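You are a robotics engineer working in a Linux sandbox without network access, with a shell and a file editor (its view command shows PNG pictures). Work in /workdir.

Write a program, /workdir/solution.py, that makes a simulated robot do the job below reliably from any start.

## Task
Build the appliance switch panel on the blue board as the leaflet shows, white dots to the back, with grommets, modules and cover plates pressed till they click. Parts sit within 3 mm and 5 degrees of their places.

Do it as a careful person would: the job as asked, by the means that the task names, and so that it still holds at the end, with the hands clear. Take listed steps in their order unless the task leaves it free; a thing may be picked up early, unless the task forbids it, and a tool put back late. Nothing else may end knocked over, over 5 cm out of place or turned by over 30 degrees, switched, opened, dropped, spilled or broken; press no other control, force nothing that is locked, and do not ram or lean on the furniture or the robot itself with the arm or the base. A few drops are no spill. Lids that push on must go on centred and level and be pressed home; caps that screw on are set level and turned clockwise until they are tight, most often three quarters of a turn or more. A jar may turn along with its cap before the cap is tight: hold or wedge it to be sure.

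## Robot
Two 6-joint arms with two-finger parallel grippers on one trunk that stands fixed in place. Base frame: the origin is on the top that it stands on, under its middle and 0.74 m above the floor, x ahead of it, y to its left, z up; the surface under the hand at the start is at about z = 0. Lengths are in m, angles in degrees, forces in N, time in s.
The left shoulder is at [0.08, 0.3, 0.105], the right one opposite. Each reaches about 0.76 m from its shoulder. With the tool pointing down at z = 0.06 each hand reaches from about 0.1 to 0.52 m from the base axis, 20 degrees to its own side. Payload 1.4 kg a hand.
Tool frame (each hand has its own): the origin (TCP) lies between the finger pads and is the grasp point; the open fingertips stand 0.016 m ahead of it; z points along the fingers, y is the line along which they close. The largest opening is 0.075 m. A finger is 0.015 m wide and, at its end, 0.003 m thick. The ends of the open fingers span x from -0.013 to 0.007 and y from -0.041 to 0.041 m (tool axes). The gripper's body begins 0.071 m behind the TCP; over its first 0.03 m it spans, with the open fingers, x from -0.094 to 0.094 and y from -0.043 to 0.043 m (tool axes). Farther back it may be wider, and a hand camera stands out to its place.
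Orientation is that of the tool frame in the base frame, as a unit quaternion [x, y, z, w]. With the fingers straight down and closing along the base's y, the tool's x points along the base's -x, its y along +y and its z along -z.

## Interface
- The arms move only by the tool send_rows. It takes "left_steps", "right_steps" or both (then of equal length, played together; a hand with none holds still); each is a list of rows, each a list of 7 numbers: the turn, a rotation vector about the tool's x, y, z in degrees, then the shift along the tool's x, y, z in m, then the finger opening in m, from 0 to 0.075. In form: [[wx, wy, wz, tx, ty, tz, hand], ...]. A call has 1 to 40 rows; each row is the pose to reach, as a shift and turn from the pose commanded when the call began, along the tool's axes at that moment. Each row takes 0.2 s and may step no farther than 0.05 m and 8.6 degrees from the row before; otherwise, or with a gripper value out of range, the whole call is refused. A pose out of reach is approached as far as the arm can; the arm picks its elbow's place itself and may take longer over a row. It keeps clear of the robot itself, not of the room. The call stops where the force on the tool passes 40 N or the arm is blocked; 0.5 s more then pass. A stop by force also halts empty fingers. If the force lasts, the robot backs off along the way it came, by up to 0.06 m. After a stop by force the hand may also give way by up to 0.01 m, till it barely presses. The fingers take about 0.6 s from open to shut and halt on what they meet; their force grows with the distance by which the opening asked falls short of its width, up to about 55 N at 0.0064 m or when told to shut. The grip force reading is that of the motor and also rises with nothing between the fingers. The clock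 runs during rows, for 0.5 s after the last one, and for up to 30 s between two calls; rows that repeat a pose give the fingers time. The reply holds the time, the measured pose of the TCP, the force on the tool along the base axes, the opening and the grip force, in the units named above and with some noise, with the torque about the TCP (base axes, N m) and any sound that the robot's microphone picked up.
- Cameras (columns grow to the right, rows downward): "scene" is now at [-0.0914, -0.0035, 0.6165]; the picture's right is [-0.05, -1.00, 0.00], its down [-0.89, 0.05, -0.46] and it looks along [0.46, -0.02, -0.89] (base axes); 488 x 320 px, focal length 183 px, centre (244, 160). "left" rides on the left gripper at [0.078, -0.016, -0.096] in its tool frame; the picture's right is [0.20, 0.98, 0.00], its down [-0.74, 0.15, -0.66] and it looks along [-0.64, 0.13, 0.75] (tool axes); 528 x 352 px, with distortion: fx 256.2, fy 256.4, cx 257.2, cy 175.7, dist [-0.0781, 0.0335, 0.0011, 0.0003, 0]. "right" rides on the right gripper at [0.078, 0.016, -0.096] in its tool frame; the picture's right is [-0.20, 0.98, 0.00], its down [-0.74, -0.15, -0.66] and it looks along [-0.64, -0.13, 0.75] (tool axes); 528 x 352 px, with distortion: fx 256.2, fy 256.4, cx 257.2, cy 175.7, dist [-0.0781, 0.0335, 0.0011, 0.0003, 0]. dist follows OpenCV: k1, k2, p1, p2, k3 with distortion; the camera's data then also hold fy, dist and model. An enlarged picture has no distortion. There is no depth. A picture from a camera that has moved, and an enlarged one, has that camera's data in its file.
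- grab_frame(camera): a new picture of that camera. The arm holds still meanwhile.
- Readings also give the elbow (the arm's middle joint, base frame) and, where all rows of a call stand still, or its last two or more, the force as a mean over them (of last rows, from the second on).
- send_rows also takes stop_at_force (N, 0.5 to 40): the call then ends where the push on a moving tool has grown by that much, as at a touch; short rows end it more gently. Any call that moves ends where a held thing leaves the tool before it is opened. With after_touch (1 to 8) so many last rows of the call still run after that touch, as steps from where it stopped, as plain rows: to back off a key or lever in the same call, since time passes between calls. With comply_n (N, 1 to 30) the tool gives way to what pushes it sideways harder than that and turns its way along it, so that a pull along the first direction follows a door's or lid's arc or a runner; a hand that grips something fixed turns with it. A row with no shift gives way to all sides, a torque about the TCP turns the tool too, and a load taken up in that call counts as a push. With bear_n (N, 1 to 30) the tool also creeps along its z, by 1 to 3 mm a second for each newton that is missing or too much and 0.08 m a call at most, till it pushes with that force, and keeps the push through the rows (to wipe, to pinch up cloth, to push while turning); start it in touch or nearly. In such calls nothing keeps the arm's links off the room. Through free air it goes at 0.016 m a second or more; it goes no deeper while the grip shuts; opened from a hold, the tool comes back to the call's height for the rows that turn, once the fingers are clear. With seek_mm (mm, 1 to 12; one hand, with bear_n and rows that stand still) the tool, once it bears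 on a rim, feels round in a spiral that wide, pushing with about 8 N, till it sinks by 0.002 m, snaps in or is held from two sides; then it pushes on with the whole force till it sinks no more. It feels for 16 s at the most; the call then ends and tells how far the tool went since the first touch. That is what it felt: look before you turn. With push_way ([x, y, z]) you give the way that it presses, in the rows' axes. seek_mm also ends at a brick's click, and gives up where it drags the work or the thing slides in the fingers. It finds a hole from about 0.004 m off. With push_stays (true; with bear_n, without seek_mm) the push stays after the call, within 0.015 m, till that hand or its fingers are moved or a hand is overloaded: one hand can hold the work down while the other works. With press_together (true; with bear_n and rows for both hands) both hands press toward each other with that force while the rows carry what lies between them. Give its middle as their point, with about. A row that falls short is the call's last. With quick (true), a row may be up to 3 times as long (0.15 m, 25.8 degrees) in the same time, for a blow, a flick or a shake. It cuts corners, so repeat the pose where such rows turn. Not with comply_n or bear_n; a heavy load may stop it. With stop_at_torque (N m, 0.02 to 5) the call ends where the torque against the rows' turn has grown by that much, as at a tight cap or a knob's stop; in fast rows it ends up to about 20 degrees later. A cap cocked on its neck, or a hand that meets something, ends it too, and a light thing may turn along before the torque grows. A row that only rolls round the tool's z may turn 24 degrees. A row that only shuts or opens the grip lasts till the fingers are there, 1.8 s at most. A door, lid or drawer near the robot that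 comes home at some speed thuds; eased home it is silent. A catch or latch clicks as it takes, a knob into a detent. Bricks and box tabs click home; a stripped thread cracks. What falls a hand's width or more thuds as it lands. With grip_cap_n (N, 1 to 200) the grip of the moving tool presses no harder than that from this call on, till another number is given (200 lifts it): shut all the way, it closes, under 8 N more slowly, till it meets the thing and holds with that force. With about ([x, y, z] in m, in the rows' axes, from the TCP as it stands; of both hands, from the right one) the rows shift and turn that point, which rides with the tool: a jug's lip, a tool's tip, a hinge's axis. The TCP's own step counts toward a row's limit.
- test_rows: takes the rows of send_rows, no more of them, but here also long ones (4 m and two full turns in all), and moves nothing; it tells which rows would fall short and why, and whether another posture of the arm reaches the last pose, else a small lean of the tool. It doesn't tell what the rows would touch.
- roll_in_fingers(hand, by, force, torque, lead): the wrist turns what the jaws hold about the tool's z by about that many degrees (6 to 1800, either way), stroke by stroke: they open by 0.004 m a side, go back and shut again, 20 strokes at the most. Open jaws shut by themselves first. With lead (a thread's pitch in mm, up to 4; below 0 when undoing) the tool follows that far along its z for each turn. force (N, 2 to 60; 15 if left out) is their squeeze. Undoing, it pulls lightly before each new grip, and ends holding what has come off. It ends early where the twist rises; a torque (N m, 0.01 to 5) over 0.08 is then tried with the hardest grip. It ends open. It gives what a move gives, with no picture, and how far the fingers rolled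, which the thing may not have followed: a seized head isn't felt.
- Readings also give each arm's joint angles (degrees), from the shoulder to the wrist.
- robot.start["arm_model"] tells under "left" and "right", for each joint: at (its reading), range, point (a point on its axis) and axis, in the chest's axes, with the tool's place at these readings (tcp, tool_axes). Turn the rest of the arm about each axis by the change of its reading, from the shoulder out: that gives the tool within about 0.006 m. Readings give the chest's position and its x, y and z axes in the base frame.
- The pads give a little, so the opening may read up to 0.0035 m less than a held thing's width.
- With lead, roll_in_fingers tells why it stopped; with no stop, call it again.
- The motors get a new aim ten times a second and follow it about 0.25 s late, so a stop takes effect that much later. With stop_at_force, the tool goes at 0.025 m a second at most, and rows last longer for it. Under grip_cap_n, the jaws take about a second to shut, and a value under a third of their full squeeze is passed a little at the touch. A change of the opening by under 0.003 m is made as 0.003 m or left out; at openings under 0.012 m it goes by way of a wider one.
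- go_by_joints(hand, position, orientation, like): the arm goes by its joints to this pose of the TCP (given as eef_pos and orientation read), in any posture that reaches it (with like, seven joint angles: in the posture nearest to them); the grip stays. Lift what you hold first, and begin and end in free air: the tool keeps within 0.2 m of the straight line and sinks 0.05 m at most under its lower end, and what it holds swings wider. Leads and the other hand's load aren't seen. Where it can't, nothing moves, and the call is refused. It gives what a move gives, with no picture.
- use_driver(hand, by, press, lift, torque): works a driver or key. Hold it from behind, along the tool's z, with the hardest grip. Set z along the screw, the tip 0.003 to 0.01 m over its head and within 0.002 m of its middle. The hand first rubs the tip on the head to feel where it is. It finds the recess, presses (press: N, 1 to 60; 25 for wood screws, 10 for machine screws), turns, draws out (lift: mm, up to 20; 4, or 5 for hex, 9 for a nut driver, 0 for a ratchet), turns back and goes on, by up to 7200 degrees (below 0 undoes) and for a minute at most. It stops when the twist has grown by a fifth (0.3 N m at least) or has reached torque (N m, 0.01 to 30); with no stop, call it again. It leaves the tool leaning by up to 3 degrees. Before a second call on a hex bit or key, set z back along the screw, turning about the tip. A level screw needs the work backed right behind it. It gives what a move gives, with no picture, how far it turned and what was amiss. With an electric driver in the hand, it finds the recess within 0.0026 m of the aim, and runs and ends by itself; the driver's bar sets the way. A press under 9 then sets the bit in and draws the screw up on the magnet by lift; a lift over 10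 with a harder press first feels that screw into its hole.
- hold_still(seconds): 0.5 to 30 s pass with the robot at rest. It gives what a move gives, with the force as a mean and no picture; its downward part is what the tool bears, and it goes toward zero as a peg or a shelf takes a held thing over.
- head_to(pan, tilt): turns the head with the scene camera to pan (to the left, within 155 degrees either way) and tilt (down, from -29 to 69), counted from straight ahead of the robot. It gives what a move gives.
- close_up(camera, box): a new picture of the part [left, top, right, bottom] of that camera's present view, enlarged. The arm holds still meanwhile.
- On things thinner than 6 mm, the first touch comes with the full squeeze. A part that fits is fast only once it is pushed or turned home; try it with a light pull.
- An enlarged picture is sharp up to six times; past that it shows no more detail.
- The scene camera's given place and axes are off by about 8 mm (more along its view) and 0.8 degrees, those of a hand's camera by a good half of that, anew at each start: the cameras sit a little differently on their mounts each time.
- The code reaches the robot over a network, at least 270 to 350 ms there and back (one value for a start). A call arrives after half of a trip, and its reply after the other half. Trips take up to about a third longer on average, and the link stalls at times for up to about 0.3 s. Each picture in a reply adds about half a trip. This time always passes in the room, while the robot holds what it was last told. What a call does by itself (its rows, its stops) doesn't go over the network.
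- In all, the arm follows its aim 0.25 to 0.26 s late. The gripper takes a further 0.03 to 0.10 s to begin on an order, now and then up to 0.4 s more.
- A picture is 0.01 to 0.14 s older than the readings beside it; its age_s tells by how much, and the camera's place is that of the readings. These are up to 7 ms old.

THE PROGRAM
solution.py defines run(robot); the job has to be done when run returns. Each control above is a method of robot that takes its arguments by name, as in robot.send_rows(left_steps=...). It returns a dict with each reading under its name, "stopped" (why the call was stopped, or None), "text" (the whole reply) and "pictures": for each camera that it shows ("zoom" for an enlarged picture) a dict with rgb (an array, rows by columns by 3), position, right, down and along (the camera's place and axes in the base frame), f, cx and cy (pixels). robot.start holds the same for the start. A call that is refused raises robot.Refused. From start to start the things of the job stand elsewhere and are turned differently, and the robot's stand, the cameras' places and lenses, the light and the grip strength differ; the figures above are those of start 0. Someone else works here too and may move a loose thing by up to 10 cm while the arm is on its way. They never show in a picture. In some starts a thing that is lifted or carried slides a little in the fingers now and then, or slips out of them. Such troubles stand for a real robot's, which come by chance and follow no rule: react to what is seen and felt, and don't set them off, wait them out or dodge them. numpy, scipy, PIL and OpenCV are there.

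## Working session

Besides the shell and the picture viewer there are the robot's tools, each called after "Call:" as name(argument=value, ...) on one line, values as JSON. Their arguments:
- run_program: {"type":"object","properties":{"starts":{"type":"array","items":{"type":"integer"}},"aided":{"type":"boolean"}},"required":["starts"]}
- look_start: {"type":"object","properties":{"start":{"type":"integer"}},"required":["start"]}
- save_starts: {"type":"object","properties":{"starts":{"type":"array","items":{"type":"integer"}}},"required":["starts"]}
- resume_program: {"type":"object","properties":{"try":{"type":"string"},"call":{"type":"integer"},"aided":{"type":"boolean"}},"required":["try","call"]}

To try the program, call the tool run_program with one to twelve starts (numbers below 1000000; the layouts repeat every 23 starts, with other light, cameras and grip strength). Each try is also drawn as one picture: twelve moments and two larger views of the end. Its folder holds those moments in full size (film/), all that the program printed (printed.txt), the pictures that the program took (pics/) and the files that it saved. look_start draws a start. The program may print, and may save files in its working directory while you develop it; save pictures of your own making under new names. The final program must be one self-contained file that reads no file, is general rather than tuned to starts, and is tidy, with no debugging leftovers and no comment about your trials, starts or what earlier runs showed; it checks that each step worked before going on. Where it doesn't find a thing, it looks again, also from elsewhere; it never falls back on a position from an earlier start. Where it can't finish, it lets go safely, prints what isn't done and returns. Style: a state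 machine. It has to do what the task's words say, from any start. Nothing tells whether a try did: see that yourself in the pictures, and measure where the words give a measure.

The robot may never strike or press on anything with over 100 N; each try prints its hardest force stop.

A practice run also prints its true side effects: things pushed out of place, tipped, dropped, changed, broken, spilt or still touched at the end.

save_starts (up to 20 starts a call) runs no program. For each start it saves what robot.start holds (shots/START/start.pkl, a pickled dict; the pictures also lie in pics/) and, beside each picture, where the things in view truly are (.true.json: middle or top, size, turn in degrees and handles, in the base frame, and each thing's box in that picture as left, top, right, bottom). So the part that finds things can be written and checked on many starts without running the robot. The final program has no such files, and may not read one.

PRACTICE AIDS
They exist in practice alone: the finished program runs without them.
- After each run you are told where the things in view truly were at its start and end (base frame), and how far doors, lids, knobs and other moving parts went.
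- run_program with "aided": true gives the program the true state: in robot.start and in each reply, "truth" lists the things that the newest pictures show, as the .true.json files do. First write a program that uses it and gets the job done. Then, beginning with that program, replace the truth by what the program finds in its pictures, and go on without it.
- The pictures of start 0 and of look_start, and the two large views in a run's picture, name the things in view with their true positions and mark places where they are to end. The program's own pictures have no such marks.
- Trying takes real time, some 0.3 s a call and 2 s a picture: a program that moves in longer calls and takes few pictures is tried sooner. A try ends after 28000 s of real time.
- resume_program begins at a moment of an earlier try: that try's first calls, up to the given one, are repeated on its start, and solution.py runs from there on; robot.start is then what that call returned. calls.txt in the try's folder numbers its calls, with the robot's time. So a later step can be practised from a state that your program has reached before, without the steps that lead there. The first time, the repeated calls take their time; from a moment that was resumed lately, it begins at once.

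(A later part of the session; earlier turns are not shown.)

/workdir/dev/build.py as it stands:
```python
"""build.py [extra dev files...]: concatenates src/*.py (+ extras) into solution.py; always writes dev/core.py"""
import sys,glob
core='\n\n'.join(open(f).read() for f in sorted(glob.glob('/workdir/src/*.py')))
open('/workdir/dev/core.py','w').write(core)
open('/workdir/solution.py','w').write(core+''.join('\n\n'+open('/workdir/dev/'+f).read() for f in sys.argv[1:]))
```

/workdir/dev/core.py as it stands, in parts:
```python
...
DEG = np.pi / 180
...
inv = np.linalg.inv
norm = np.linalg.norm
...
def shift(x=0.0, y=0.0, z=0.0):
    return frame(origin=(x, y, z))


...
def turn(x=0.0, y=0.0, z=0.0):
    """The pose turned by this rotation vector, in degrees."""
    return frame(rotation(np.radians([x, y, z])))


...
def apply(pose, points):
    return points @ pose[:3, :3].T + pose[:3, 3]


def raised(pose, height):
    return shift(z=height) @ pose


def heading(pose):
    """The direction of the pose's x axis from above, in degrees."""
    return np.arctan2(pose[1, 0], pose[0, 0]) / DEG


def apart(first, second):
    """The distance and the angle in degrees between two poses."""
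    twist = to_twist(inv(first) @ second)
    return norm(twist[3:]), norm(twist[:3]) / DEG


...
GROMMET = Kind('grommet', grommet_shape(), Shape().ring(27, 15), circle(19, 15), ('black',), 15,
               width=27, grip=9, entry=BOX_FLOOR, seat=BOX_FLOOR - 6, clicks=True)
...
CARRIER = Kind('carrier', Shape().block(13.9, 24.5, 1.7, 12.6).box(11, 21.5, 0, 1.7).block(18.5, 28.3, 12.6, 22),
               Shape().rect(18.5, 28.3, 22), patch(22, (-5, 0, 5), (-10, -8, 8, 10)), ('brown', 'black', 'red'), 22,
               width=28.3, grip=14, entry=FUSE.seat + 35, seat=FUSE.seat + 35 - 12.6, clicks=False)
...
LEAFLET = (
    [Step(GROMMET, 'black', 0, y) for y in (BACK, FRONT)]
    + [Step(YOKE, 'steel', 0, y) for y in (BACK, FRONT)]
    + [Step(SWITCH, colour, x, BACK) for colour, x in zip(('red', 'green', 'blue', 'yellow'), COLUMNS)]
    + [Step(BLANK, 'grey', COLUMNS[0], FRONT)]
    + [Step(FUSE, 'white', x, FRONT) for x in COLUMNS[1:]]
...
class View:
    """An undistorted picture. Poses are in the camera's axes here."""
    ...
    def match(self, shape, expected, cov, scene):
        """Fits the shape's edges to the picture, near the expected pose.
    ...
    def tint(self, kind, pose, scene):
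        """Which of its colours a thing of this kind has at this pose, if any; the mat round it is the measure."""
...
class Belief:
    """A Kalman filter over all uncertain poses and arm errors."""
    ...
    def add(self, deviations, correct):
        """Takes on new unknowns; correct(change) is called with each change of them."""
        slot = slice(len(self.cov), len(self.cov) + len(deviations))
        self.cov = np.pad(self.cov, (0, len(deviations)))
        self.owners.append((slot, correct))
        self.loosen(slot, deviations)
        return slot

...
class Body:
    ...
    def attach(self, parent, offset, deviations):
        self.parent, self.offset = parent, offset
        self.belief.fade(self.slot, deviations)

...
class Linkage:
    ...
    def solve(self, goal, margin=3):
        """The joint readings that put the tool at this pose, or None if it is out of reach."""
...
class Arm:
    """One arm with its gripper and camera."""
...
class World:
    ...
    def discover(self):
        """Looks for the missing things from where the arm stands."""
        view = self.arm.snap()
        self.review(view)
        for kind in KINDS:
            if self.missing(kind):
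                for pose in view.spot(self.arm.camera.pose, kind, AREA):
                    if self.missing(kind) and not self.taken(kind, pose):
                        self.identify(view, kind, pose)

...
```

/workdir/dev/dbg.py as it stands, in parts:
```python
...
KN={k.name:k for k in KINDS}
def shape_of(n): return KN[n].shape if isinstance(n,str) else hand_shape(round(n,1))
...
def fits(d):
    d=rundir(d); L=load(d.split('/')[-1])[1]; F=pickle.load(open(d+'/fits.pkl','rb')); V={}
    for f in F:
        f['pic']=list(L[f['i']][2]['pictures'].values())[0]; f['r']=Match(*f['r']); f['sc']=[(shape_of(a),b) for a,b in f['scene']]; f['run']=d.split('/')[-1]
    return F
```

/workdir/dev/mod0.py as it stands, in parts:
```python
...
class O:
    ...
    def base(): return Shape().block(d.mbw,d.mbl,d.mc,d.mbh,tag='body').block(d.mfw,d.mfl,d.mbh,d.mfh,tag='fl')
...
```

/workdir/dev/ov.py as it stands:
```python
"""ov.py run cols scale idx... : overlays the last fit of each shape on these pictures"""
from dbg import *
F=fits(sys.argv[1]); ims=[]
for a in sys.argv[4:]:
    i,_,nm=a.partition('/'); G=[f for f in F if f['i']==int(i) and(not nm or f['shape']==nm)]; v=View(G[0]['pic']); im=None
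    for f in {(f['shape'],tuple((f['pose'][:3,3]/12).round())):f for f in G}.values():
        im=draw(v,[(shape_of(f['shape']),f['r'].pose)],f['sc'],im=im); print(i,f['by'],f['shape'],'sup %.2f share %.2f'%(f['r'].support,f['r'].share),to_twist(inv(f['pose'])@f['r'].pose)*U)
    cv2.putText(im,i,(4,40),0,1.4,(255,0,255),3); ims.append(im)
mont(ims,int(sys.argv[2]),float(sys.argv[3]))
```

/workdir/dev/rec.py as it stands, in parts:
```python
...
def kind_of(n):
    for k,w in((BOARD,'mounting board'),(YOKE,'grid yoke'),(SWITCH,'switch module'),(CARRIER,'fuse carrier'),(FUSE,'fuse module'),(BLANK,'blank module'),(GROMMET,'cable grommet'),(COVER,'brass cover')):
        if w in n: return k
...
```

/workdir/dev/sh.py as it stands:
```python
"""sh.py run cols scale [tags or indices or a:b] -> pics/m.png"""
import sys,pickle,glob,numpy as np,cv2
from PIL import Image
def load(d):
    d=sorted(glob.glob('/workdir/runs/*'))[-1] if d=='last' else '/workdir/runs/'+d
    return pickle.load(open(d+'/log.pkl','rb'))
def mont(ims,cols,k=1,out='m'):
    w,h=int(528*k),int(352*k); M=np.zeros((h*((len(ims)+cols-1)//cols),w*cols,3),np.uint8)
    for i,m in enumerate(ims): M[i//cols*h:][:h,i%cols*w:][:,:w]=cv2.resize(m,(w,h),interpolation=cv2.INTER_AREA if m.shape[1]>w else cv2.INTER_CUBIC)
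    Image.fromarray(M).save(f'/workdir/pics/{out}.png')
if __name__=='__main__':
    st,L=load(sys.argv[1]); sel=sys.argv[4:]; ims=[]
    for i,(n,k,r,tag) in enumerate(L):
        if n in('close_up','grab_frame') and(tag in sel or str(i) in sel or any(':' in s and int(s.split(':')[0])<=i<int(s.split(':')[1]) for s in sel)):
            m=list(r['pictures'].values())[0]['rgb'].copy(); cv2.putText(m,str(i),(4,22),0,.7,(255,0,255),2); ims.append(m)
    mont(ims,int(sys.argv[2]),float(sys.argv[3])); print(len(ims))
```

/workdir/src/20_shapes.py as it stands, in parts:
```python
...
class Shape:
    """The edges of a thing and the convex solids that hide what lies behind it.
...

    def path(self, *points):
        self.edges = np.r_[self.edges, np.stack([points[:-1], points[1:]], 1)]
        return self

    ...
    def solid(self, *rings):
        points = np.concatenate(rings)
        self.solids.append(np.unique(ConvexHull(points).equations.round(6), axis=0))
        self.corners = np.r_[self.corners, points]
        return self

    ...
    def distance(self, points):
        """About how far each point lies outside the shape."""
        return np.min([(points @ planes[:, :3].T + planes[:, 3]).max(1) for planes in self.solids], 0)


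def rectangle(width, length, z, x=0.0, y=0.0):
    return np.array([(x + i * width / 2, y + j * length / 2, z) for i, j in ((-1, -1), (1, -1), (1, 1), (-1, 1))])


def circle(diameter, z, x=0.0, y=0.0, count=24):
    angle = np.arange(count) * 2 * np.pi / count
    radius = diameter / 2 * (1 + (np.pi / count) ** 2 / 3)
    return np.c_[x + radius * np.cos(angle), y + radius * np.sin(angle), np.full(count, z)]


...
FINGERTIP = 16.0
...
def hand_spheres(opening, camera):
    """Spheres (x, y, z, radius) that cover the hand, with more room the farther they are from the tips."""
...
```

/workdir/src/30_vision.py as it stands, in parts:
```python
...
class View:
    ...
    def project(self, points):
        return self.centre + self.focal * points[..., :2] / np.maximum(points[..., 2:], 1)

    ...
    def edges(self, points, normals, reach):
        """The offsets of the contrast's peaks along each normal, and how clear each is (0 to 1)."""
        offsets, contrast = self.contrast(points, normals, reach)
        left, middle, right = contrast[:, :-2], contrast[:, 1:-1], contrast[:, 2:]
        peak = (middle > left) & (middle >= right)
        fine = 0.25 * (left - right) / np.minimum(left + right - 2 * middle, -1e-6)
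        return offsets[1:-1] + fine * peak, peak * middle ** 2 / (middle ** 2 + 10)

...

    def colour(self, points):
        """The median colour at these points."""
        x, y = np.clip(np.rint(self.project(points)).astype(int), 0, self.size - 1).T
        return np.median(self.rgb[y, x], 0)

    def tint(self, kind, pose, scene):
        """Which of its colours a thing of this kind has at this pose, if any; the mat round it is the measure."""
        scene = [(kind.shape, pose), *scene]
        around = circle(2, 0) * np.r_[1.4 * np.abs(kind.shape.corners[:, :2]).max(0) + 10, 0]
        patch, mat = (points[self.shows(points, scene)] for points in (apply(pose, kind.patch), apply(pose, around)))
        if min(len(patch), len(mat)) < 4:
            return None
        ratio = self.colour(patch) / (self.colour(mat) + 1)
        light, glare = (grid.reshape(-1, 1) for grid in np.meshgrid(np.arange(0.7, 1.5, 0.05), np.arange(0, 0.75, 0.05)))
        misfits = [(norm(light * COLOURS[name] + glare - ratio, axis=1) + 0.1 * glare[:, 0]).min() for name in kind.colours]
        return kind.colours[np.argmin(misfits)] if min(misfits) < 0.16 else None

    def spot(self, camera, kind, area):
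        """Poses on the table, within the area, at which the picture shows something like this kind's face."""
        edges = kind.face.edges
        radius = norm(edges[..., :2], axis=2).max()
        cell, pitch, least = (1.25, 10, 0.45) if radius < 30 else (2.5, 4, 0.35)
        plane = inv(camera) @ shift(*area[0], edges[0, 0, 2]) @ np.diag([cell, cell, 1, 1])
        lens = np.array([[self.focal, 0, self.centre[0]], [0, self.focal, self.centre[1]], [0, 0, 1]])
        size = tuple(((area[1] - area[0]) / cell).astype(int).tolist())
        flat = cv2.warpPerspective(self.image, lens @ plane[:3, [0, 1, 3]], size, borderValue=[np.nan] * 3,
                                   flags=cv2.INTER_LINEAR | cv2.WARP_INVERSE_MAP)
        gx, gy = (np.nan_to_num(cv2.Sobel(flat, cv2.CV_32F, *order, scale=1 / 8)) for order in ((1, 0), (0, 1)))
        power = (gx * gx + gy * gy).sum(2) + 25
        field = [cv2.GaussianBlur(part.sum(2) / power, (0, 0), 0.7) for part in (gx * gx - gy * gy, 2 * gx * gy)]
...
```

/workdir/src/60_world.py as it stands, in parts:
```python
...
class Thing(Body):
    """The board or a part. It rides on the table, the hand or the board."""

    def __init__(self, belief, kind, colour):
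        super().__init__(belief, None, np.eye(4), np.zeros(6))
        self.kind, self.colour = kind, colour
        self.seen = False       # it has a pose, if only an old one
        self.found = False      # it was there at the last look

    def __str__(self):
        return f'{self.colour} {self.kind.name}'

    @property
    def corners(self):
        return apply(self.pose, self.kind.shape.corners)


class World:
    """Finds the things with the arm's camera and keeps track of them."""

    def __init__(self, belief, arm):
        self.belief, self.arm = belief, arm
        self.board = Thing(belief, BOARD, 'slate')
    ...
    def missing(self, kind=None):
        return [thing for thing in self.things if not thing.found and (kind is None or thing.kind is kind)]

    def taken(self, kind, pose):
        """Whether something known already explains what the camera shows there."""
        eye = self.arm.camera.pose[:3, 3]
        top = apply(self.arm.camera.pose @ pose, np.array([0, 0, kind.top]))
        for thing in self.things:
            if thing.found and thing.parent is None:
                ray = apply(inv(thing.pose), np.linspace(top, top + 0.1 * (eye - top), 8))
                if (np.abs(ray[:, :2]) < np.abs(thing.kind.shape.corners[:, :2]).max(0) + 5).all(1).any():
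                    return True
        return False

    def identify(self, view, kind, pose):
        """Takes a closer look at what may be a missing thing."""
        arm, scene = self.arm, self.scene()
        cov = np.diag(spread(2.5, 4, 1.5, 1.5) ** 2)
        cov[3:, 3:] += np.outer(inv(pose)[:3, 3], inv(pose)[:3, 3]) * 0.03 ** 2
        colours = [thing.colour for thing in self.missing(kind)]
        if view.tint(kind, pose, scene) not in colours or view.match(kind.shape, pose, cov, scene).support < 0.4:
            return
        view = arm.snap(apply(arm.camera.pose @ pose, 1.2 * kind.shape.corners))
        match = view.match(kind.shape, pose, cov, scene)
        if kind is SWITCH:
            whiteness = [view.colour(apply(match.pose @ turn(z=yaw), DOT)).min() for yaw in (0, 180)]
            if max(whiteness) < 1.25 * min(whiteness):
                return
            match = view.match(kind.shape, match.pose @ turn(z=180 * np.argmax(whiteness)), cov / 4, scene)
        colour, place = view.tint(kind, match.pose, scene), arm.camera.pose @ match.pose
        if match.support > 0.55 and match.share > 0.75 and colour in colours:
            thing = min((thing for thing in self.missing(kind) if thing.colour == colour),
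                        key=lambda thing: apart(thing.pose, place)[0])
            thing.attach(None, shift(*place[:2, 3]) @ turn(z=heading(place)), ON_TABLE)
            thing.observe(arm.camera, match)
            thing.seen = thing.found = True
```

Call:
run_program(starts=[3,5,7], aided=true)

```text
start 3: the program ran to its end; ended at 84 s after 59 calls; force stops 0; side effects: none; picture: runs/018_start3/film.png
truly, at the start (base frame, m): blue mounting board middle [0.339, -0.136, 0.033], turned -88.0 degrees; grid yoke middle [0.104, -0.018, 0.004], turned -108.0 degrees; grid yoke middle [0.264, 0.082, 0.004], turned -86.0 degrees; black fuse carrier middle [0.175, -0.161, 0.011], turned -104.0 degrees; red fuse carrier middle [0.217, -0.317, 0.011], turned -113.0 degrees; brass cover plate middle [0.398, 0.078, 0.008], turned -86.0 degrees; cable grommet middle [0.404, -0.278, 0.008], turned -113.0 degrees; brass cover plate middle [0.488, 0.093, 0.008], turned -85.0 degrees; red switch module middle [0.477, -0.339, 0.019], turned -65.0 degrees; green switch module middle [0.322, -0.271, 0.019], turned -96.0 degrees; blue switch module middle [0.501, -0.414, 0.019], turned -61.0 degrees; yellow switch module middle [0.319, -0.392, 0.019], turned -114.0 degrees; grey blank module middle [0.391, -0.325, 0.018], turned -88.0 degrees; white fuse module middle [0.298, -0.321, 0.018], turned -75.0 degrees; white fuse module middle [0.406, -0.377, 0.018], turned -109.0 degrees; white fuse module middle [0.335, -0.442, 0.018], turned -89.0 degrees
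truly, at the end (base frame, m): blue mounting board middle [0.339, -0.136, 0.033], turned -88.0 degrees; grid yoke middle [0.104, -0.018, 0.004], turned -108.0 degrees; grid yoke middle [0.264, 0.082, 0.004], turned -86.0 degrees; brown fuse carrier middle [0.235, -0.387, 0.011], turned -55.0 degrees; black fuse carrier middle [0.175, -0.161, 0.011], turned -104.0 degrees; red fuse carrier middle [0.217, -0.317, 0.011], turned -113.0 degrees; cable grommet middle [0.293, -0.498, 0.008], turned -77.0 degrees; brass cover plate middle [0.398, 0.078, 0.008], turned -86.0 degrees; cable grommet middle [0.404, -0.278, 0.008], turned -113.0 degrees; brass cover plate middle [0.488, 0.093, 0.008], turned -85.0 degrees; red switch module middle [0.477, -0.339, 0.019], turned -65.0 degrees; green switch module middle [0.322, -0.271, 0.019], turned -96.0 degrees; blue switch module middle [0.501, -0.414, 0.019], turned -61.0 degrees; yellow switch module middle [0.319, -0.392, 0.019], turned -114.0 degrees; grey blank module middle [0.391, -0.325, 0.018], turned -88.0 degrees; white fuse module middle [0.298, -0.321, 0.018], turned -75.0 degrees
True
[13, 10, 3, 3, 3, 1, 1, 1] ['steel yoke']
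59 bo6/-1 gr9/0 gr12/0 yo3/-2 sw11/-2 sw8/-2 sw13/-2 sw10/-1 bl9/-1 fu11/-1 fu8/-1 fu11/-1 ca10/-2 ca4/-1 ca7/-2 co5/-1 co8/-2

start 5: the program ran to its end; ended at 79 s after 60 calls; force stops 0; side effects: none; picture: runs/018_start5/film.png
truly, at the start (base frame, m): blue mounting board middle [0.359, -0.126, 0.033], turned -89.0 degrees; grid yoke middle [0.135, 0.02, 0.004], turned -92.0 degrees; grid yoke middle [0.263, 0.066, 0.004], turned -89.0 degrees; black fuse carrier middle [0.142, -0.175, 0.011], turned -86.0 degrees; red fuse carrier middle [0.243, -0.334, 0.011], turned -118.0 degrees; cable grommet middle [0.125, -0.442, 0.008], turned -82.0 degrees; brass cover plate middle [0.396, 0.08, 0.008], turned -81.0 degrees; cable grommet middle [0.454, -0.292, 0.008], turned -62.0 degrees; brass cover plate middle [0.518, 0.082, 0.008], turned -109.0 degrees; red switch module middle [0.375, -0.338, 0.019], turned -108.0 degrees; green switch module middle [0.302, -0.269, 0.019], turned -102.0 degrees; blue switch module middle [0.291, -0.501, 0.019], turned -71.0 degrees; yellow switch module middle [0.29, -0.395, 0.019], turned -75.0 degrees; grey blank module middle [0.395, -0.276, 0.018], turned -82.0 degrees; white fuse module middle [0.311, -0.317, 0.018], turned -95.0 degrees; white fuse module middle [0.386, -0.421, 0.018], turned -109.0 degrees
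truly, at the end (base frame, m): blue mounting board middle [0.359, -0.126, 0.033], turned -89.0 degrees; grid yoke middle [0.135, 0.02, 0.004], turned -92.0 degrees; grid yoke middle [0.263, 0.066, 0.004], turned -89.0 degrees; brown fuse carrier middle [0.143, -0.372, 0.011], turned -97.0 degrees; black fuse carrier middle [0.142, -0.175, 0.011], turned -86.0 degrees; red fuse carrier middle [0.243, -0.334, 0.011], turned -118.0 degrees; cable grommet middle [0.125, -0.442, 0.008], turned -82.0 degrees; brass cover plate middle [0.396, 0.08, 0.008], turned -81.0 degrees; cable grommet middle [0.454, -0.292, 0.008], turned -62.0 degrees; brass cover plate middle [0.518, 0.082, 0.008], turned -109.0 degrees; red switch module middle [0.375, -0.338, 0.019], turned -108.0 degrees; green switch module middle [0.302, -0.269, 0.019], turned -102.0 degrees; blue switch module middle [0.291, -0.501, 0.019], turned -71.0 degrees; yellow switch module middle [0.29, -0.395, 0.019], turned -75.0 degrees; grey blank module middle [0.395, -0.276, 0.018], turned -82.0 degrees; white fuse module middle [0.311, -0.317, 0.018], turned -95.0 degrees
True
[14, 10, 4, 4, 4, 1, 0] []
60 bo2/-1 gr5/0 gr4/0 yo11/-0 yo10/-0 sw4/-1 sw2/-1 sw6/-1 sw4/-0 bl3/-1 fu4/-2 fu!!!59/-17 fu6/-1 ca!!!182/89 ca1/-1 ca3/-1 co8/-1 co8/-1

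start 7: the program ran to its end; ended at 52 s after 37 calls; force stops 0; side effects: none; picture: runs/018_start7/film.png
truly, at the start (base frame, m): blue mounting board middle [0.321, -0.143, 0.033], turned -96.0 degrees; grid yoke middle [0.187, 0.059, 0.004], turned -80.0 degrees; grid yoke middle [0.276, 0.114, 0.004], turned -95.0 degrees; brown fuse carrier middle [0.315, -0.441, 0.011], turned -83.0 degrees; black fuse carrier middle [0.126, -0.19, 0.011], turned -98.0 degrees; red fuse carrier middle [0.235, -0.341, 0.011], turned -90.0 degrees; brass cover plate middle [0.402, 0.061, 0.008], turned -92.0 degrees; cable grommet middle [0.502, -0.27, 0.008], turned -107.0 degrees; brass cover plate middle [0.484, 0.085, 0.008], turned -87.0 degrees; red switch module middle [0.422, -0.328, 0.019], turned -91.0 degrees; green switch module middle [0.309, -0.285, 0.019], turned -90.0 degrees; blue switch module middle [0.484, -0.363, 0.019], turned -88.0 degrees; yellow switch module middle [0.308, -0.398, 0.019], turned -93.0 degrees; grey blank module middle [0.481, -0.208, 0.018], turned -61.0 degrees; white fuse module middle [0.294, -0.34, 0.018], turned -65.0 degrees; white fuse module middle [0.41, -0.38, 0.018], turned -119.0 degrees
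truly, at the end (base frame, m): blue mounting board middle [0.321, -0.143, 0.033], turned -96.0 degrees; grid yoke middle [0.187, 0.059, 0.004], turned -80.0 degrees; grid yoke middle [0.276, 0.114, 0.004], turned -95.0 degrees; brown fuse carrier middle [0.315, -0.441, 0.011], turned -83.0 degrees; black fuse carrier middle [0.126, -0.19, 0.011], turned -98.0 degrees; red fuse carrier middle [0.235, -0.341, 0.011], turned -90.0 degrees; cable grommet middle [0.227, -0.407, 0.008], turned -109.0 degrees; brass cover plate middle [0.402, 0.061, 0.008], turned -92.0 degrees; cable grommet middle [0.502, -0.27, 0.008], turned -107.0 degrees; brass cover plate middle [0.484, 0.085, 0.008], turned -87.0 degrees; red switch module middle [0.422, -0.328, 0.019], turned -91.0 degrees; green switch module middle [0.309, -0.285, 0.019], turned -90.0 degrees; blue switch module middle [0.484, -0.363, 0.019], turned -88.0 degrees; yellow switch module middle [0.308, -0.398, 0.019], turned -93.0 degrees; grey blank module middle [0.481, -0.208, 0.018], turned -61.0 degrees; white fuse module middle [0.294, -0.34, 0.018], turned -65.0 degrees
True
[13, 9, 1, 1, 0] []
37 bo1/0 gr1/0 gr1/0 yo1/-0 yo1/-1 sw1/0 sw0/-0 sw2/-1 sw1/-0 bl1/-0 fu!!!59/-32 fu1/-0 fu0/-1 ca!!!64/0 ca1/-0 ca1/-0 co2/-0 co3/0
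```

```bash
cd /workdir; cat > dev/t9.py <<'E'
from dbg import *
import core
def edges_k(K):
    def edges(self, points, normals, reach):
        offsets, contrast = self.contrast(points, normals, reach)
        left, middle, right = contrast[:, :-2], contrast[:, 1:-1], contrast[:, 2:]
        peak = (middle > left) & (middle >= right)
        fine = 0.25 * (left - right) / np.minimum(left + right - 2 * middle, -1e-6)
        return offsets[1:-1] + fine * peak, peak * middle ** 2 / (middle ** 2 + K(self))
    return edges
def noise(v):
    if not hasattr(v,'nz'): v.nz=np.median(np.sqrt((np.diff(v.image,axis=1)**2).mean(2)))
    return v.nz
for run in sys.argv[1:]:
    F=fits(run); seen=set()
    for f in F:
        if not f['by'].startswith('identify') or f['pic']['f']<300 or (f['i'],f['shape']) in seen: continue
        seen.add((f['i'],f['shape'])); v=View(f['pic']); o=[]
        for K in(lambda v:10,lambda v:4,lambda v:2,lambda v:1):
            View.edges=edges_k(K); o.append(v.match(shape_of(f['shape']),f['pose'],f['cov'],f['sc']).support)
        print(run[-1],f['i'],f['shape'],v.tint(KN[f['shape']],f['r'].pose,f['sc']),'f%d z%d'%(v.focal,f['pose'][2,3]),'n%.2f'%noise(v),np.array(o))
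E
python3 dev/t9.py 018_start3 018_start5
```

```text
3 6 board slate f327 z350 n0.81 [0.75 0.79 0.81 0.82]
3 7 switch red f992 z406 n0.63 [0.57 0.61 0.65 0.67]
3 8 switch blue f972 z422 n0.62 [0.55 0.61 0.52 0.57]
3 9 grommet black f953 z331 n0.54 [0.33 0.42 0.47 0.56]
3 10 carrier red f970 z364 n0.56 [0.77 0.84 0.87 0.88]
3 11 carrier black f951 z330 n0.54 [0.74 0.8  0.85 0.87]
3 12 carrier red f974 z400 n0.61 [0.47 0.52 0.56 0.6 ]
3 15 cover brass f519 z380 n0.78 [0.63 0.69 0.71 0.73]
3 16 cover brass f540 z398 n0.70 [0.62 0.66 0.68 0.69]
3 17 yoke steel f580 z353 n0.65 [0.6  0.68 0.71 0.74]
3 18 yoke steel f517 z328 n0.66 [0.45 0.48 0.52 0.54]
3 19 blank grey f953 z329 n0.61 [0.55 0.6  0.59 0.61]
3 24 fuse white f1006 z355 n0.56 [0.84 0.88 0.89 0.9 ]
3 25 fuse white f980 z343 n0.60 [0.83 0.87 0.89 0.9 ]
3 26 switch yellow f1009 z359 n0.63 [0.63 0.67 0.69 0.71]
3 27 switch green f963 z332 n0.68 [0.68 0.73 0.75 0.77]
3 28 grommet black f966 z334 n0.64 [0.8  0.83 0.85 0.86]
3 29 grommet None f985 z356 n0.59 [0.26 0.35 0.36 0.44]
3 30 carrier brown f985 z357 n0.57 [0.64 0.73 0.75 0.76]
3 31 blank grey f991 z344 n0.63 [0.59 0.69 0.75 0.78]
3 35 yoke steel f544 z349 n0.62 [0.46 0.53 0.57 0.61]
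3 36 grommet black f949 z349 n0.59 [0.3  0.38 0.45 0.5 ]
3 46 fuse white f1000 z358 n0.54 [0.83 0.87 0.88 0.89]
3 47 grommet black f1011 z370 n0.51 [0.76 0.8  0.82 0.83]
5 6 board slate f355 z357 n0.80 [0.9  0.92 0.94 0.94]
5 7 yoke steel f701 z298 n0.54 [0.83 0.86 0.87 0.87]
5 8 grommet black f1005 z399 n0.68 [0.86 0.88 0.89 0.89]
5 9 grommet black f950 z334 n0.45 [0.36 0.44 0.5  0.5 ]
5 10 grommet black f956 z303 n0.52 [0.29 0.38 0.45 0.49]
5 11 grommet black f955 z306 n0.52 [0.3  0.32 0.35 0.45]
5 12 carrier black f950 z333 n0.45 [0.86 0.87 0.84 0.84]
5 13 carrier brown f955 z379 n0.60 [0.58 0.61 0.64 0.68]
5 14 blank grey f954 z310 n0.49 [0.37 0.41 0.45 0.5 ]
5 15 blank None f956 z306 n0.53 [0.45 0.51 0.56 0.61]
5 16 blank grey f956 z301 n0.54 [0.36 0.43 0.5  0.55]
5 17 blank grey f961 z372 n0.62 [0.32 0.37 0.41 0.46]
5 22 cover brass f567 z409 n0.64 [0.69 0.71 0.72 0.72]
5 23 cover brass f525 z384 n0.66 [0.69 0.71 0.72 0.73]
5 24 yoke steel f543 z333 n0.61 [0.85 0.88 0.89 0.9 ]
5 25 yoke steel f561 z356 n0.65 [0.77 0.82 0.84 0.85]
5 29 fuse white f982 z349 n0.60 [0.92 0.93 0.94 0.95]
5 30 switch red f996 z354 n0.55 [0.82 0.83 0.84 0.84]
5 31 switch yellow f1004 z366 n0.59 [0.78 0.82 0.83 0.85]
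5 32 switch green f961 z338 n0.59 [0.75 0.79 0.81 0.82]
5 33 grommet black f959 z344 n0.55 [0.85 0.87 0.88 0.88]
5 34 carrier red f975 z353 n0.45 [0.84 0.88 0.88 0.91]
5 35 blank grey f961 z340 n0.62 [0.74 0.81 0.84 0.86]
5 39 grommet black f958 z388 n0.47 [0.24 0.31 0.39 0.44]
5 46 grommet black f959 z394 n0.52 [0.34 0.44 0.51 0.54]
5 54 fuse white f1003 z365 n0.54 [0.92 0.93 0.94 0.94]
5 55 fuse white f969 z355 n0.46 [0.88 0.9  0.91 0.91]
5 56 switch blue f1009 z375 n0.50 [0.78 0.81 0.83 0.84]
5 59 grommet black f975 z317 n0.44 [0.82 0.83 0.84 0.85]
```

```bash
cd /workdir; python3 dev/ov.py 018_start3 3 1 7 8 18 19 26 15; cp pics/m.png pics/a.png;  python3 dev/ov.py 018_start5 3 0.6 13 39 7
```

```text
7 identify<discover switch sup 0.57 share 1.00 [-0.06 -0.32 -0.15  0.05 -0.05  0.1 ]
8 identify<discover switch sup 0.55 share 1.00 [ 0.59  6.59  1.76 -3.93 -0.33  1.74]
8 identify<discover switch sup 0.57 share 1.00 [ 0.04  0.3   0.09 -0.79 -0.    0.55]
18 identify<discover yoke sup 0.45 share 1.00 [-0.02  0.85 -0.09  1.13  1.14 -0.63]
19 identify<discover blank sup 0.55 share 1.00 [ 4.46 -1.39  2.51  3.16 -0.22 -8.61]
26 identify<discover switch sup 0.63 share 1.00 [-0.38 -0.2   0.05  0.13 -0.17 -0.62]
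15 identify<discover cover sup 0.63 share 1.00 [-0.93  0.63 -1.27 -0.94  2.83 -2.8 ]
13 identify<discover carrier sup 0.58 share 1.00 [-0.04 -1.51  1.65  2.08  1.96 -3.13]
39 identify<discover grommet sup 0.24 share 1.00 [-1.51 -0.46  0.58 -4.35 -9.82 12.15]
7 identify<discover yoke sup 0.83 share 0.56 [ 0.01  0.09  1.31 -2.67 -3.73 -2.17]
```

View /workdir/pics/a.png

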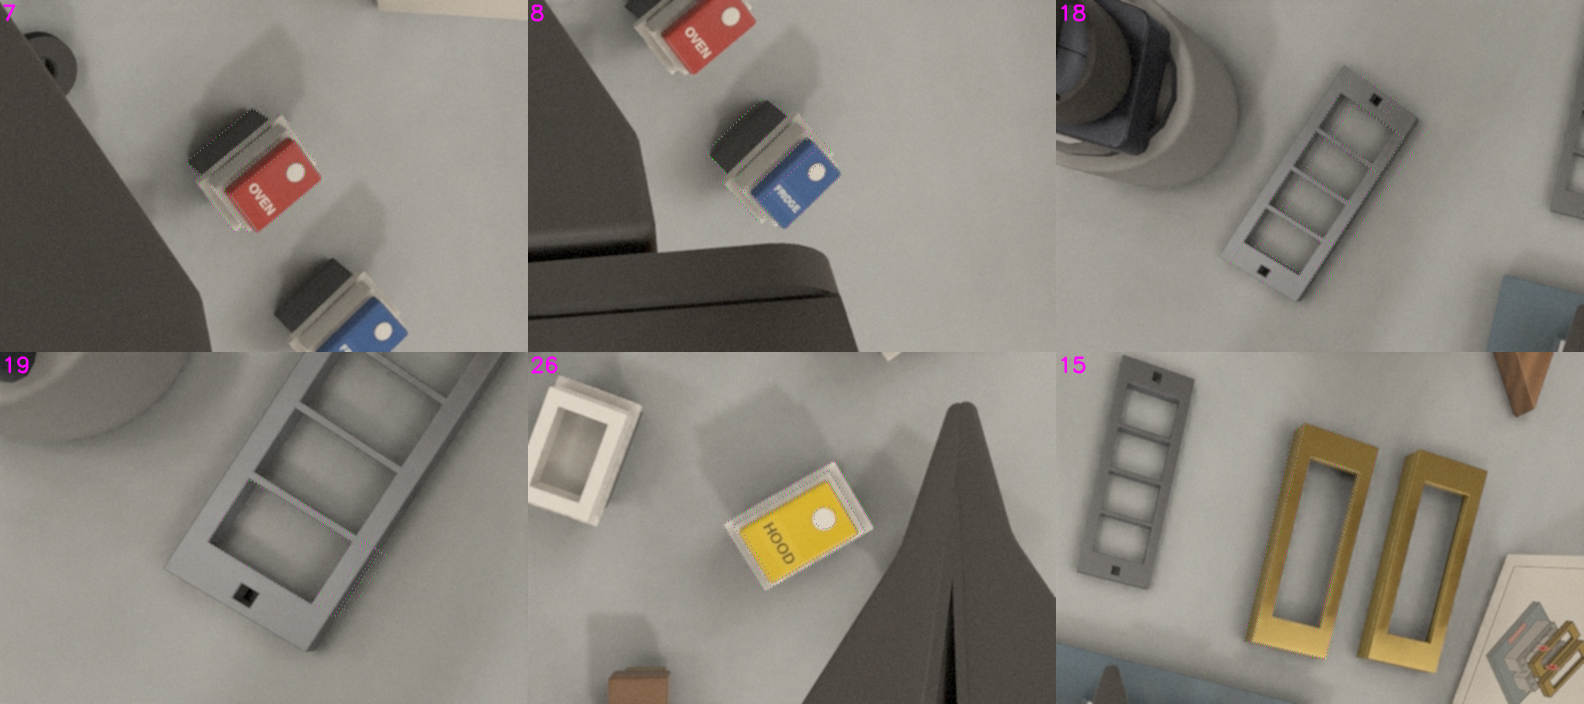

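View /workdir/pics/m.png

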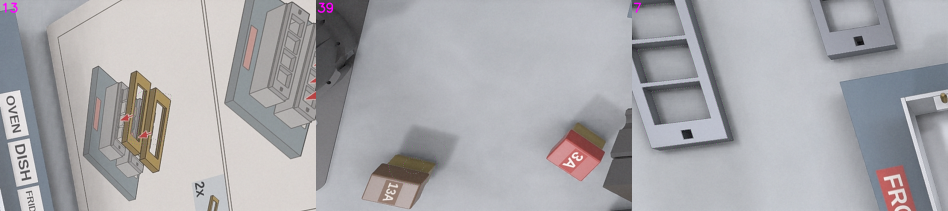

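```bash
cd /workdir; sed -i 's/middle \*\* 2 \/ (middle \*\* 2 + 10)/middle ** 2 \/ (middle ** 2 + 3)/' src/30_vision.py; python3 dev/build.py rec.py e4.py; cat > dev/t9.py <<'E'
from dbg import *
rows=[]
for run in sys.argv[1:]:
    F=fits(run); seen=set()
    for f in F:
        if not f['by'].startswith('identify') or f['pic']['f']<300 or (f['i'],f['shape']) in seen: continue
        seen.add((f['i'],f['shape'])); v=View(f['pic']); k=KN[f['shape']]
        m=v.match(k.shape,f['pose'],f['cov'],f['sc']); m2=v.match(k.face,m.pose,np.zeros((6,6)),f['sc']+[(k.shape,m.pose)])
        P=v.project(apply(m.pose,k.patch)); x,y=np.clip(np.rint(P).astype(int),0,v.size-1).T; c=v.image[y,x]; dev=np.percentile(norm(c-np.median(c,0),axis=1),75)
        rows.append((f['shape'],'%s.%d:%.2f/%.2f/%d'%(run[-1],f['i'],m.support,m2.support,dev),m2.support))
for k in KN: print(k,' '.join(r[1] for r in sorted(rows,key=lambda r:r[2]) if r[0]==k))
E
python3 dev/t9.py 018_start3 018_start5 018_start7
```

```text
board 3.6:0.80/0.88/17 5.6:0.93/0.89/11 7.6:0.88/0.93/17
cover 3.16:0.67/0.69/51 3.15:0.70/0.70/46 5.23:0.71/0.72/74 5.22:0.71/0.73/54 7.17:0.82/0.81/54 7.18:0.85/0.91/49
yoke 3.18:0.49/0.52/34 3.17:0.70/0.62/11 3.35:0.55/0.66/28 7.20:0.73/0.73/15 7.19:0.80/0.74/10 5.25:0.83/0.83/10 5.7:0.86/0.87/114 5.24:0.89/0.88/16
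fuse 3.24:0.88/0.84/1 3.46:0.87/0.85/2 5.54:0.93/0.92/1 7.24:0.93/0.95/1 3.25:0.88/0.95/1 7.7:0.89/0.97/5 5.29:0.93/0.97/1 7.25:0.95/0.98/2 5.55:0.91/0.98/1
switch 3.8:0.60/0.54/2 3.26:0.68/0.58/3 7.27:0.80/0.75/5 3.27:0.74/0.75/2 7.28:0.81/0.79/2 7.9:0.40/0.80/13 5.31:0.83/0.83/3 5.30:0.84/0.85/1 5.32:0.80/0.86/2 3.7:0.63/0.86/3 7.26:0.78/0.86/4 7.29:0.80/0.87/2 5.56:0.82/0.89/3 7.8:0.81/0.90/2
grommet 3.29:0.39/0.39/13 5.39:0.30/0.40/43 5.11:0.32/0.44/20 3.36:0.41/0.45/17 5.46:0.47/0.46/30 5.9:0.48/0.47/37 7.11:0.44/0.48/55 3.9:0.44/0.51/56 5.10:0.40/0.57/12 3.47:0.81/0.89/3 5.59:0.84/0.89/2 3.28:0.83/0.93/2 5.8:0.88/0.96/2 7.10:0.90/0.96/2 7.30:0.88/0.96/2 5.33:0.87/0.97/2
carrier 5.13:0.62/0.69/45 3.12:0.54/0.72/41 7.36:0.59/0.73/40 7.21:0.42/0.79/8 3.30:0.73/0.81/2 5.12:0.85/0.84/5 7.12:0.83/0.85/3 3.11:0.83/0.86/4 5.34:0.88/0.89/4 3.10:0.86/0.92/5 7.13:0.88/0.92/3 7.31:0.92/0.93/2
blank 5.17:0.39/0.70/22 5.14:0.42/0.72/40 3.19:0.55/0.74/19 5.16:0.46/0.77/19 5.15:0.53/0.82/54 5.35:0.82/0.85/5 3.31:0.72/0.89/2 7.14:0.87/0.93/1
```

```bash
cd /workdir; python3 - <<'E'
p='src/20_shapes.py'; s=open(p).read()
s=s.replace("""    def path(self, *points):""","""    @property
    def extent(self):
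        \"\"\"Half its width and half its length.\"\"\"
        return np.abs(self.corners[:, :2]).max(0)

    @property
    def small(self):
        return self.extent.max() < 30

    def path(self, *points):""")
open(p,'w').write(s)
p='src/30_vision.py'; s=open(p).read()
s=s.replace("if radius < 30 else","if kind.shape.small else").replace("np.abs(kind.shape.corners[:, :2]).max(0)","kind.shape.extent")
s=s.replace("""    def colour(self, points):
        \"\"\"The median colour at these points.\"\"\"
        x, y = np.clip(np.rint(self.project(points)).astype(int), 0, self.size - 1).T
        return np.median(self.rgb[y, x], 0)
""","""    def pixels(self, points):
        x, y = np.clip(np.rint(self.project(points)).astype(int), 0, self.size - 1).T
        return y, x

    def colour(self, points):
        return np.median(self.rgb[self.pixels(points)], 0)

    def plain(self, points):
        \"\"\"Whether these points are all of about one colour.\"\"\"
        colours = self.image[self.pixels(points)]
        return np.percentile(norm(colours - np.median(colours, 0), axis=1), 75) < 9
""")
open(p,'w').write(s)
p='src/60_world.py'; s=open(p).read()
s=s.replace("np.abs(thing.kind.shape.corners[:, :2]).max(0)","thing.kind.shape.extent")
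s=s.replace("""        if match.support > 0.55 and match.share > 0.75 and colour in colours:
""","""        sure = match.support > 0.55 and view.plain(apply(match.pose, kind.patch)) if kind.shape.small else match.support > 0.47
        if sure and match.share > 0.75 and colour in colours:
""")
open(p,'w').write(s)
E
cat > src/70_planner.py <<'E'
# ---------------------------------------------------------------- planner

# hold: the tool's pose in the part's axes; opening: of the fingers before and after;
# goal: the part's pose on the board, or on the table if it is only put down for a better hold.
Plan = namedtuple('Plan', 'hold width opening goal on_board')
HOVER = 22.0            # how high over its hold the hand takes its last look
POST = Shape().solid(circle(84, 0), circle(84, 700))
ARM_FOOT = Shape().solid(circle(84, 0), circle(84, 130))


def hold(kind, side, lean, along=0.0):
    """The tool's pose in a part's axes. At side 0 the camera is on its right; the hand leans that way."""
    tips = shift(along, 0, kind.grip + 6 * abs(np.sin(lean * DEG)))
    return tips @ turn(z=side) @ turn(x=180) @ turn(y=-lean) @ shift(z=-FINGERTIP)


def holds(kind):
    """The ways to hold a part of this kind, with its width between the fingers, the best first."""
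    sides = {GROMMET.name: range(0, 360, 20), CARRIER.name: (0, 180, 270, 90)}.get(kind.name, (0, 180))
    ways = itertools.product(sides, (0, 6, 12, 18, 24, 30, -10), (0,) if kind.shape.small else (0, 25, 50))
    for side, lean, along in sorted(ways, key=lambda way: abs(way[1]) + 0.6 * way[2] + 15 * (way[0] % 180 == 90)):
        crosswise = kind is CARRIER and side % 180
        yield hold(kind, side, lean, along), 2 * kind.shape.extent[0] if crosswise else kind.width


class Planner:
    """Chooses holds and routes that the arm can reach and that keep clear of things."""

    def __init__(self, arm, world):
        self.arm, self.world = arm, world

    def obstacles(self, but=None):
        fixed = [(POST, np.eye(4)), (ARM_FOOT, shift(*self.arm.linkage.base))]
        things = [(thing.kind.shape, thing.pose) for thing in self.world.things if thing.seen and thing is not but]
        return [(shape, inv(pose)) for shape, pose in fixed + things]

    @staticmethod
    def clearance(pose, spheres, obstacles):
        points, radii = apply(pose, spheres[:, :3]), spheres[:, 3]
        gap = (points[:, 2] - radii).min() + 3
        for shape, back in obstacles:
            local = apply(back, points)
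            near = (np.abs(local[:, :2]).max(1) - radii < shape.extent.max() + 20)
            if near.any():
                gap = min(gap, (shape.distance(local[near]) - radii[near]).min())
        return gap

    def reaches(self, tool, rise, opening, obstacles, room):
        """Whether the hand can come straight down to this pose from that much higher."""
        if any(self.arm.linkage.solve(raised(tool, height), margin=4) is None for height in (rise, 0)):
            return False
        spheres = hand_spheres(opening, self.arm.camera.offset)
        return all(self.clearance(raised(tool, height), spheres, obstacles) > room for height in np.arange(0, rise + 20, 8))

    def takes(self, kind, pose, obstacles):
        """The holds and openings with which a part can be taken from this pose."""
        for room, spare in ((3, 12), (1.2, 7)):
            for grasp, width in holds(kind):
                if self.reaches(pose @ grasp, HOVER, width + spare, obstacles, room):
                    yield grasp, width, width + spare

    def direct(self, kind, pose, seat, obstacles):
        """A plan that takes a part from this pose to its seat on the board, or None."""
        seats = [seat @ turn(z=yaw) for yaw in range(0, 360, 20)] if kind is GROMMET else [seat]
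        for grasp, width, opening in self.takes(kind, pose, obstacles):
            for goal in sorted(seats, key=lambda goal: abs(heading(goal @ grasp))):
                tool = self.world.board.pose @ goal @ grasp
                if self.reaches(tool, kind.entry - kind.seat + 8, width + 3, obstacles, 0.2):
                    return Plan(grasp, width, opening, goal, True)
        return None

    def free_places(self, part, obstacles):
        """Poses on the table with room round them, the nearest first."""
        kind = part.kind
        rim = np.c_[rectangle(*2 * kind.shape.extent, 1), np.zeros(4)]
        rim = np.concatenate([np.linspace(rim[i - 1], rim[i], 8) for i in range(4)])
        spots = [part.pose[:2, 3]] + [np.array([x, y]) for x in range(180, 470, 30) for y in range(-480, 130, 30)]
        for x, y in sorted(spots, key=lambda spot: norm(spot - part.pose[:2, 3])):
            bearing = np.arctan2(y - self.arm.linkage.base[1], x - self.arm.linkage.base[0]) / DEG
            for yaw in (bearing - 90, bearing - 70, bearing - 110, -90):
                pose = shift(x, y) @ turn(z=yaw)
                if self.clearance(raised(pose, 4), rim + (0, 0, 10, 0), obstacles) > 12:
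                    yield pose

    def plan(self, part, seat):
        kind, obstacles = part.kind, self.obstacles(part)
        plan = self.direct(kind, part.pose, seat, obstacles)
        if plan is not None:
            return plan
        takes = list(itertools.islice(self.takes(kind, part.pose, obstacles), 6))
        for pose in itertools.islice(self.free_places(part, obstacles), 120):
            for grasp, width, opening in takes:
                if self.reaches(pose @ grasp, HOVER, opening, obstacles, 3):
                    if self.direct(kind, pose, seat, obstacles) is not None:
                        return Plan(grasp, width, opening, pose, False)
                    break
        return None
E
cat > dev/lay.py <<'E'
from dbg import *
import json
from truth import kind_of
def layout(n):
    st=pickle.load(open(f'/workdir/shots/{n}/start.pkl','rb')); th={}
    for f in glob.glob(f'/workdir/shots/{n}/pics/*.true.json'):
        for t in json.load(open(f))['things']:
            k=kind_of(t['name'])
            if k: th[t['name'],tuple(t['centre'][:2])]=(k,t['name'].split()[0],shift(t['centre'][0]*1e3,t['centre'][1]*1e3)@turn(z=t['yaw']))
    class R: start=st
    B=Belief(); A=Arm(R,'right',B); W=World(B,A)
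    for k,c,T in th.values():
        t=[t for t in W.missing(k) if t.colour==c or len(k.colours)==1][0]; t.attach(None,T,np.zeros(6)); t.seen=t.found=True
    return A,W
def descr(kind,G):
    return 's%d l%d a%d'%(round(heading(G))%360,round(np.arctan2(-G[:3,2]@np.r_[G[:2,0]/norm(G[:2,0]),0],-G[2,2])/DEG),round(apply(G,np.array([0,0,FINGERTIP]))[0]))
if __name__=='__main__':
  for n in map(int,sys.argv[1:]):
    A,W=layout(n); P=Planner(A,W); out=[]; t0=time.time()
    for s in LEAFLET:
        seat=shift(s.x,s.y,s.kind.seat); C=[t for t in W.things if t.found and t.parent is None and t.kind is s.kind and t.colour==s.colour]
        if not C: continue
        t=min(C,key=lambda t:norm(t.pose[:2,3]-A.linkage.base[:2])); p=P.plan(t,seat); o=s.kind.name[:2]+':'
        if p and not p.on_board:
            o+='R(%s %dmm %d°) '%(descr(s.kind,p.hold),apart(t.pose,p.goal)[0],apart(t.pose,p.goal)[1]); t.attach(None,p.goal,np.zeros(6)); p=P.plan(t,seat)
        out.append(o+(descr(s.kind,p.hold) if p else 'NONE%s'%np.r_[t.pose[:2,3],heading(t.pose)].round())); t.attach(W.board,seat,np.zeros(6))
    print(n,'%.0fs'%(time.time()-t0),' | '.join(out).replace(' a0','').replace('s0 ',''),flush=True)
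E
python3 dev/build.py rec.py e4.py; python3 dev/lay.py 0 1 2 3 4 5 6 7 8 9 > /tmp/a.txt & python3 dev/lay.py 10 11 12 13 14 15 16 17 18 19; wait; cat /tmp/a.txt
```

```text
10 2s gr:s80 l0 | gr:l0 | yo:l0 | yo:l6 | sw:l0 | sw:l0 | sw:l0 | sw:s180 l0 | bl:l0 | fu:l0 | fu:l0 | ca:l-10 | ca:NONE[ 153. -276.  -65.] | co:l18 | co:l30
11 1s gr:s120 l0 | gr:l0 | yo:l0 | yo:l0 | sw:l0 | sw:l0 | sw:l0 | sw:l0 | bl:l0 | fu:l0 | fu:l0 | ca:l0 | ca:l0 | co:l12 | co:l24
12 1s gr:l0 | gr:l0 | yo:l0 | yo:l12 | sw:l0 | sw:l0 | sw:l0 | sw:l0 | bl:l0 | fu:l0 | fu:l0 | ca:s270 l0 | ca:l0 | co:l18 | co:l24
13 3s gr:s80 l0 | gr:l0 | yo:l0 | yo:l6 | sw:l0 | sw:l0 | sw:l0 | bl:l0 | fu:l0 | fu:l0 | fu:l0 | ca:l-10 | co:l12 | co:NONE[ 563.   65. -103.]
14 5s gr:s60 l0 | gr:l0 | yo:l0 | yo:l6 | sw:s180 l-10 | sw:l0 | sw:l0 | sw:l0 | bl:l0 | fu:l0 | ca:l0 | ca:NONE[ 134. -239.  -64.] | ca:s180 l0 | co:l24 | co:NONE[496.  80. -85.]
15 1s gr:l0 | yo:l0 | yo:l6 | sw:l0 | sw:l0 | sw:l0 | sw:l0 | bl:l0 | fu:l0 | fu:l0 | fu:l0 | ca:s270 l-10 | ca:s270 l0 | co:l12 | co:l30 a25
16 1s gr:l0 | gr:l0 | yo:l0 | yo:l6 | sw:l0 | sw:l0 | sw:s180 l-10 | sw:l0 | bl:l0 | fu:l0 | fu:l0 | ca:s270 l0 | ca:l0 | co:l18 | co:l30 a50
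17 4s gr:l0 | yo:l0 | yo:l12 | sw:l6 | sw:l0 | sw:l0 | bl:l0 | fu:l0 | fu:l0 | fu:l0 | ca:l0 | ca:l0 | ca:s270 l0 | co:l30 | co:NONE[487. 134. -91.]
18 4s gr:l0 | yo:l0 | yo:l6 | sw:l0 | sw:l0 | sw:s180 l0 | sw:l0 | bl:l0 | fu:l0 | fu:l0 | ca:l0 | ca:s270 l0 | ca:l-10 | co:NONE[397. 143. -86.] | co:l30 a50
19 1s gr:l0 | gr:l0 | yo:l0 | yo:l0 | sw:s180 l0 | sw:l0 | sw:l0 | sw:l0 | bl:l0 | fu:l0 | fu:s180 l0 | ca:s180 l0 | ca:l0 | co:l6 | co:s180 l-10
0 3s gr:l0 | yo:l0 | yo:l6 | sw:l0 | sw:l0 | sw:l0 | sw:l0 | bl:l0 | fu:l0 | fu:l0 | ca:l-10 | ca:l-10 | ca:l0 | co:l18 | co:NONE[496. 121. -90.]
1 4s gr:l0 | yo:l0 | yo:l0 | sw:l0 | sw:l0 | sw:l0 | sw:l0 | bl:l0 | fu:l0 | fu:l0 | fu:s180 l0 | ca:l-10 | ca:s270 l0 | co:l12 | co:NONE[512. 117. -88.]
2 2s gr:l0 | yo:l0 | yo:l6 | sw:l0 | sw:l0 | sw:l0 | sw:l0 | bl:l0 | fu:l0 | fu:l-10 | fu:l0 | ca:s180 l-10 | ca:s180 l0 | co:l6 a50 | co:l30 a50
3 2s gr:l0 | yo:l-10 | yo:l0 | sw:R(s180 l0 0mm 30°) l0 | sw:l0 | sw:s180 l6 | sw:l0 | bl:l0 | fu:l0 | fu:l0 | fu:l0 | ca:l0 | ca:l0 | co:l12 | co:l30 a50
4 1s gr:l0 | gr:l0 | yo:l0 | yo:l0 | sw:l0 | sw:l0 | sw:s180 l0 | sw:l0 | bl:l0 | fu:l-10 | fu:l0 | ca:s270 l0 | ca:l0 | co:l18 | co:l30 a25
5 4s gr:s80 l0 | gr:s140 l0 | yo:l0 | yo:l0 | sw:l0 | sw:l0 | sw:s180 l0 | sw:s180 l0 | bl:l0 | fu:l0 | fu:l0 | ca:l0 | ca:l0 | co:l6 a50 | co:NONE[ 518.   82. -109.]
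6 3s gr:l0 | gr:l0 | yo:l0 | yo:l0 | sw:l0 | sw:l0 | sw:R(s180 l0 0mm 44°) l0 | sw:l0 | bl:l0 | fu:l0 | fu:l0 | ca:l-10 | ca:l0 | co:l24 | co:NONE[478. 117. -93.]
7 1s gr:l0 | yo:l0 | yo:l6 | sw:l0 | sw:l0 | sw:l0 | sw:l0 | bl:l0 | fu:l-10 | fu:l0 | ca:l-10 | ca:s270 l0 | ca:l0 | co:l12 | co:l30 a25
8 1s gr:l0 | gr:l0 | yo:l0 | yo:l6 | sw:l0 | sw:l0 | sw:l0 | sw:l0 | bl:l0 | fu:l0 | fu:l0 | fu:l0 | ca:s270 l0 | co:l12 | co:l30 a25
9 3s gr:s100 l0 | gr:l0 | yo:l0 | yo:l6 | sw:l0 | sw:l0 | sw:s180 l0 | sw:l0 | bl:l0 | fu:l0 | fu:s180 l0 | fu:l0 | ca:l0 | co:l18 | co:NONE[537.  79. -92.]
```

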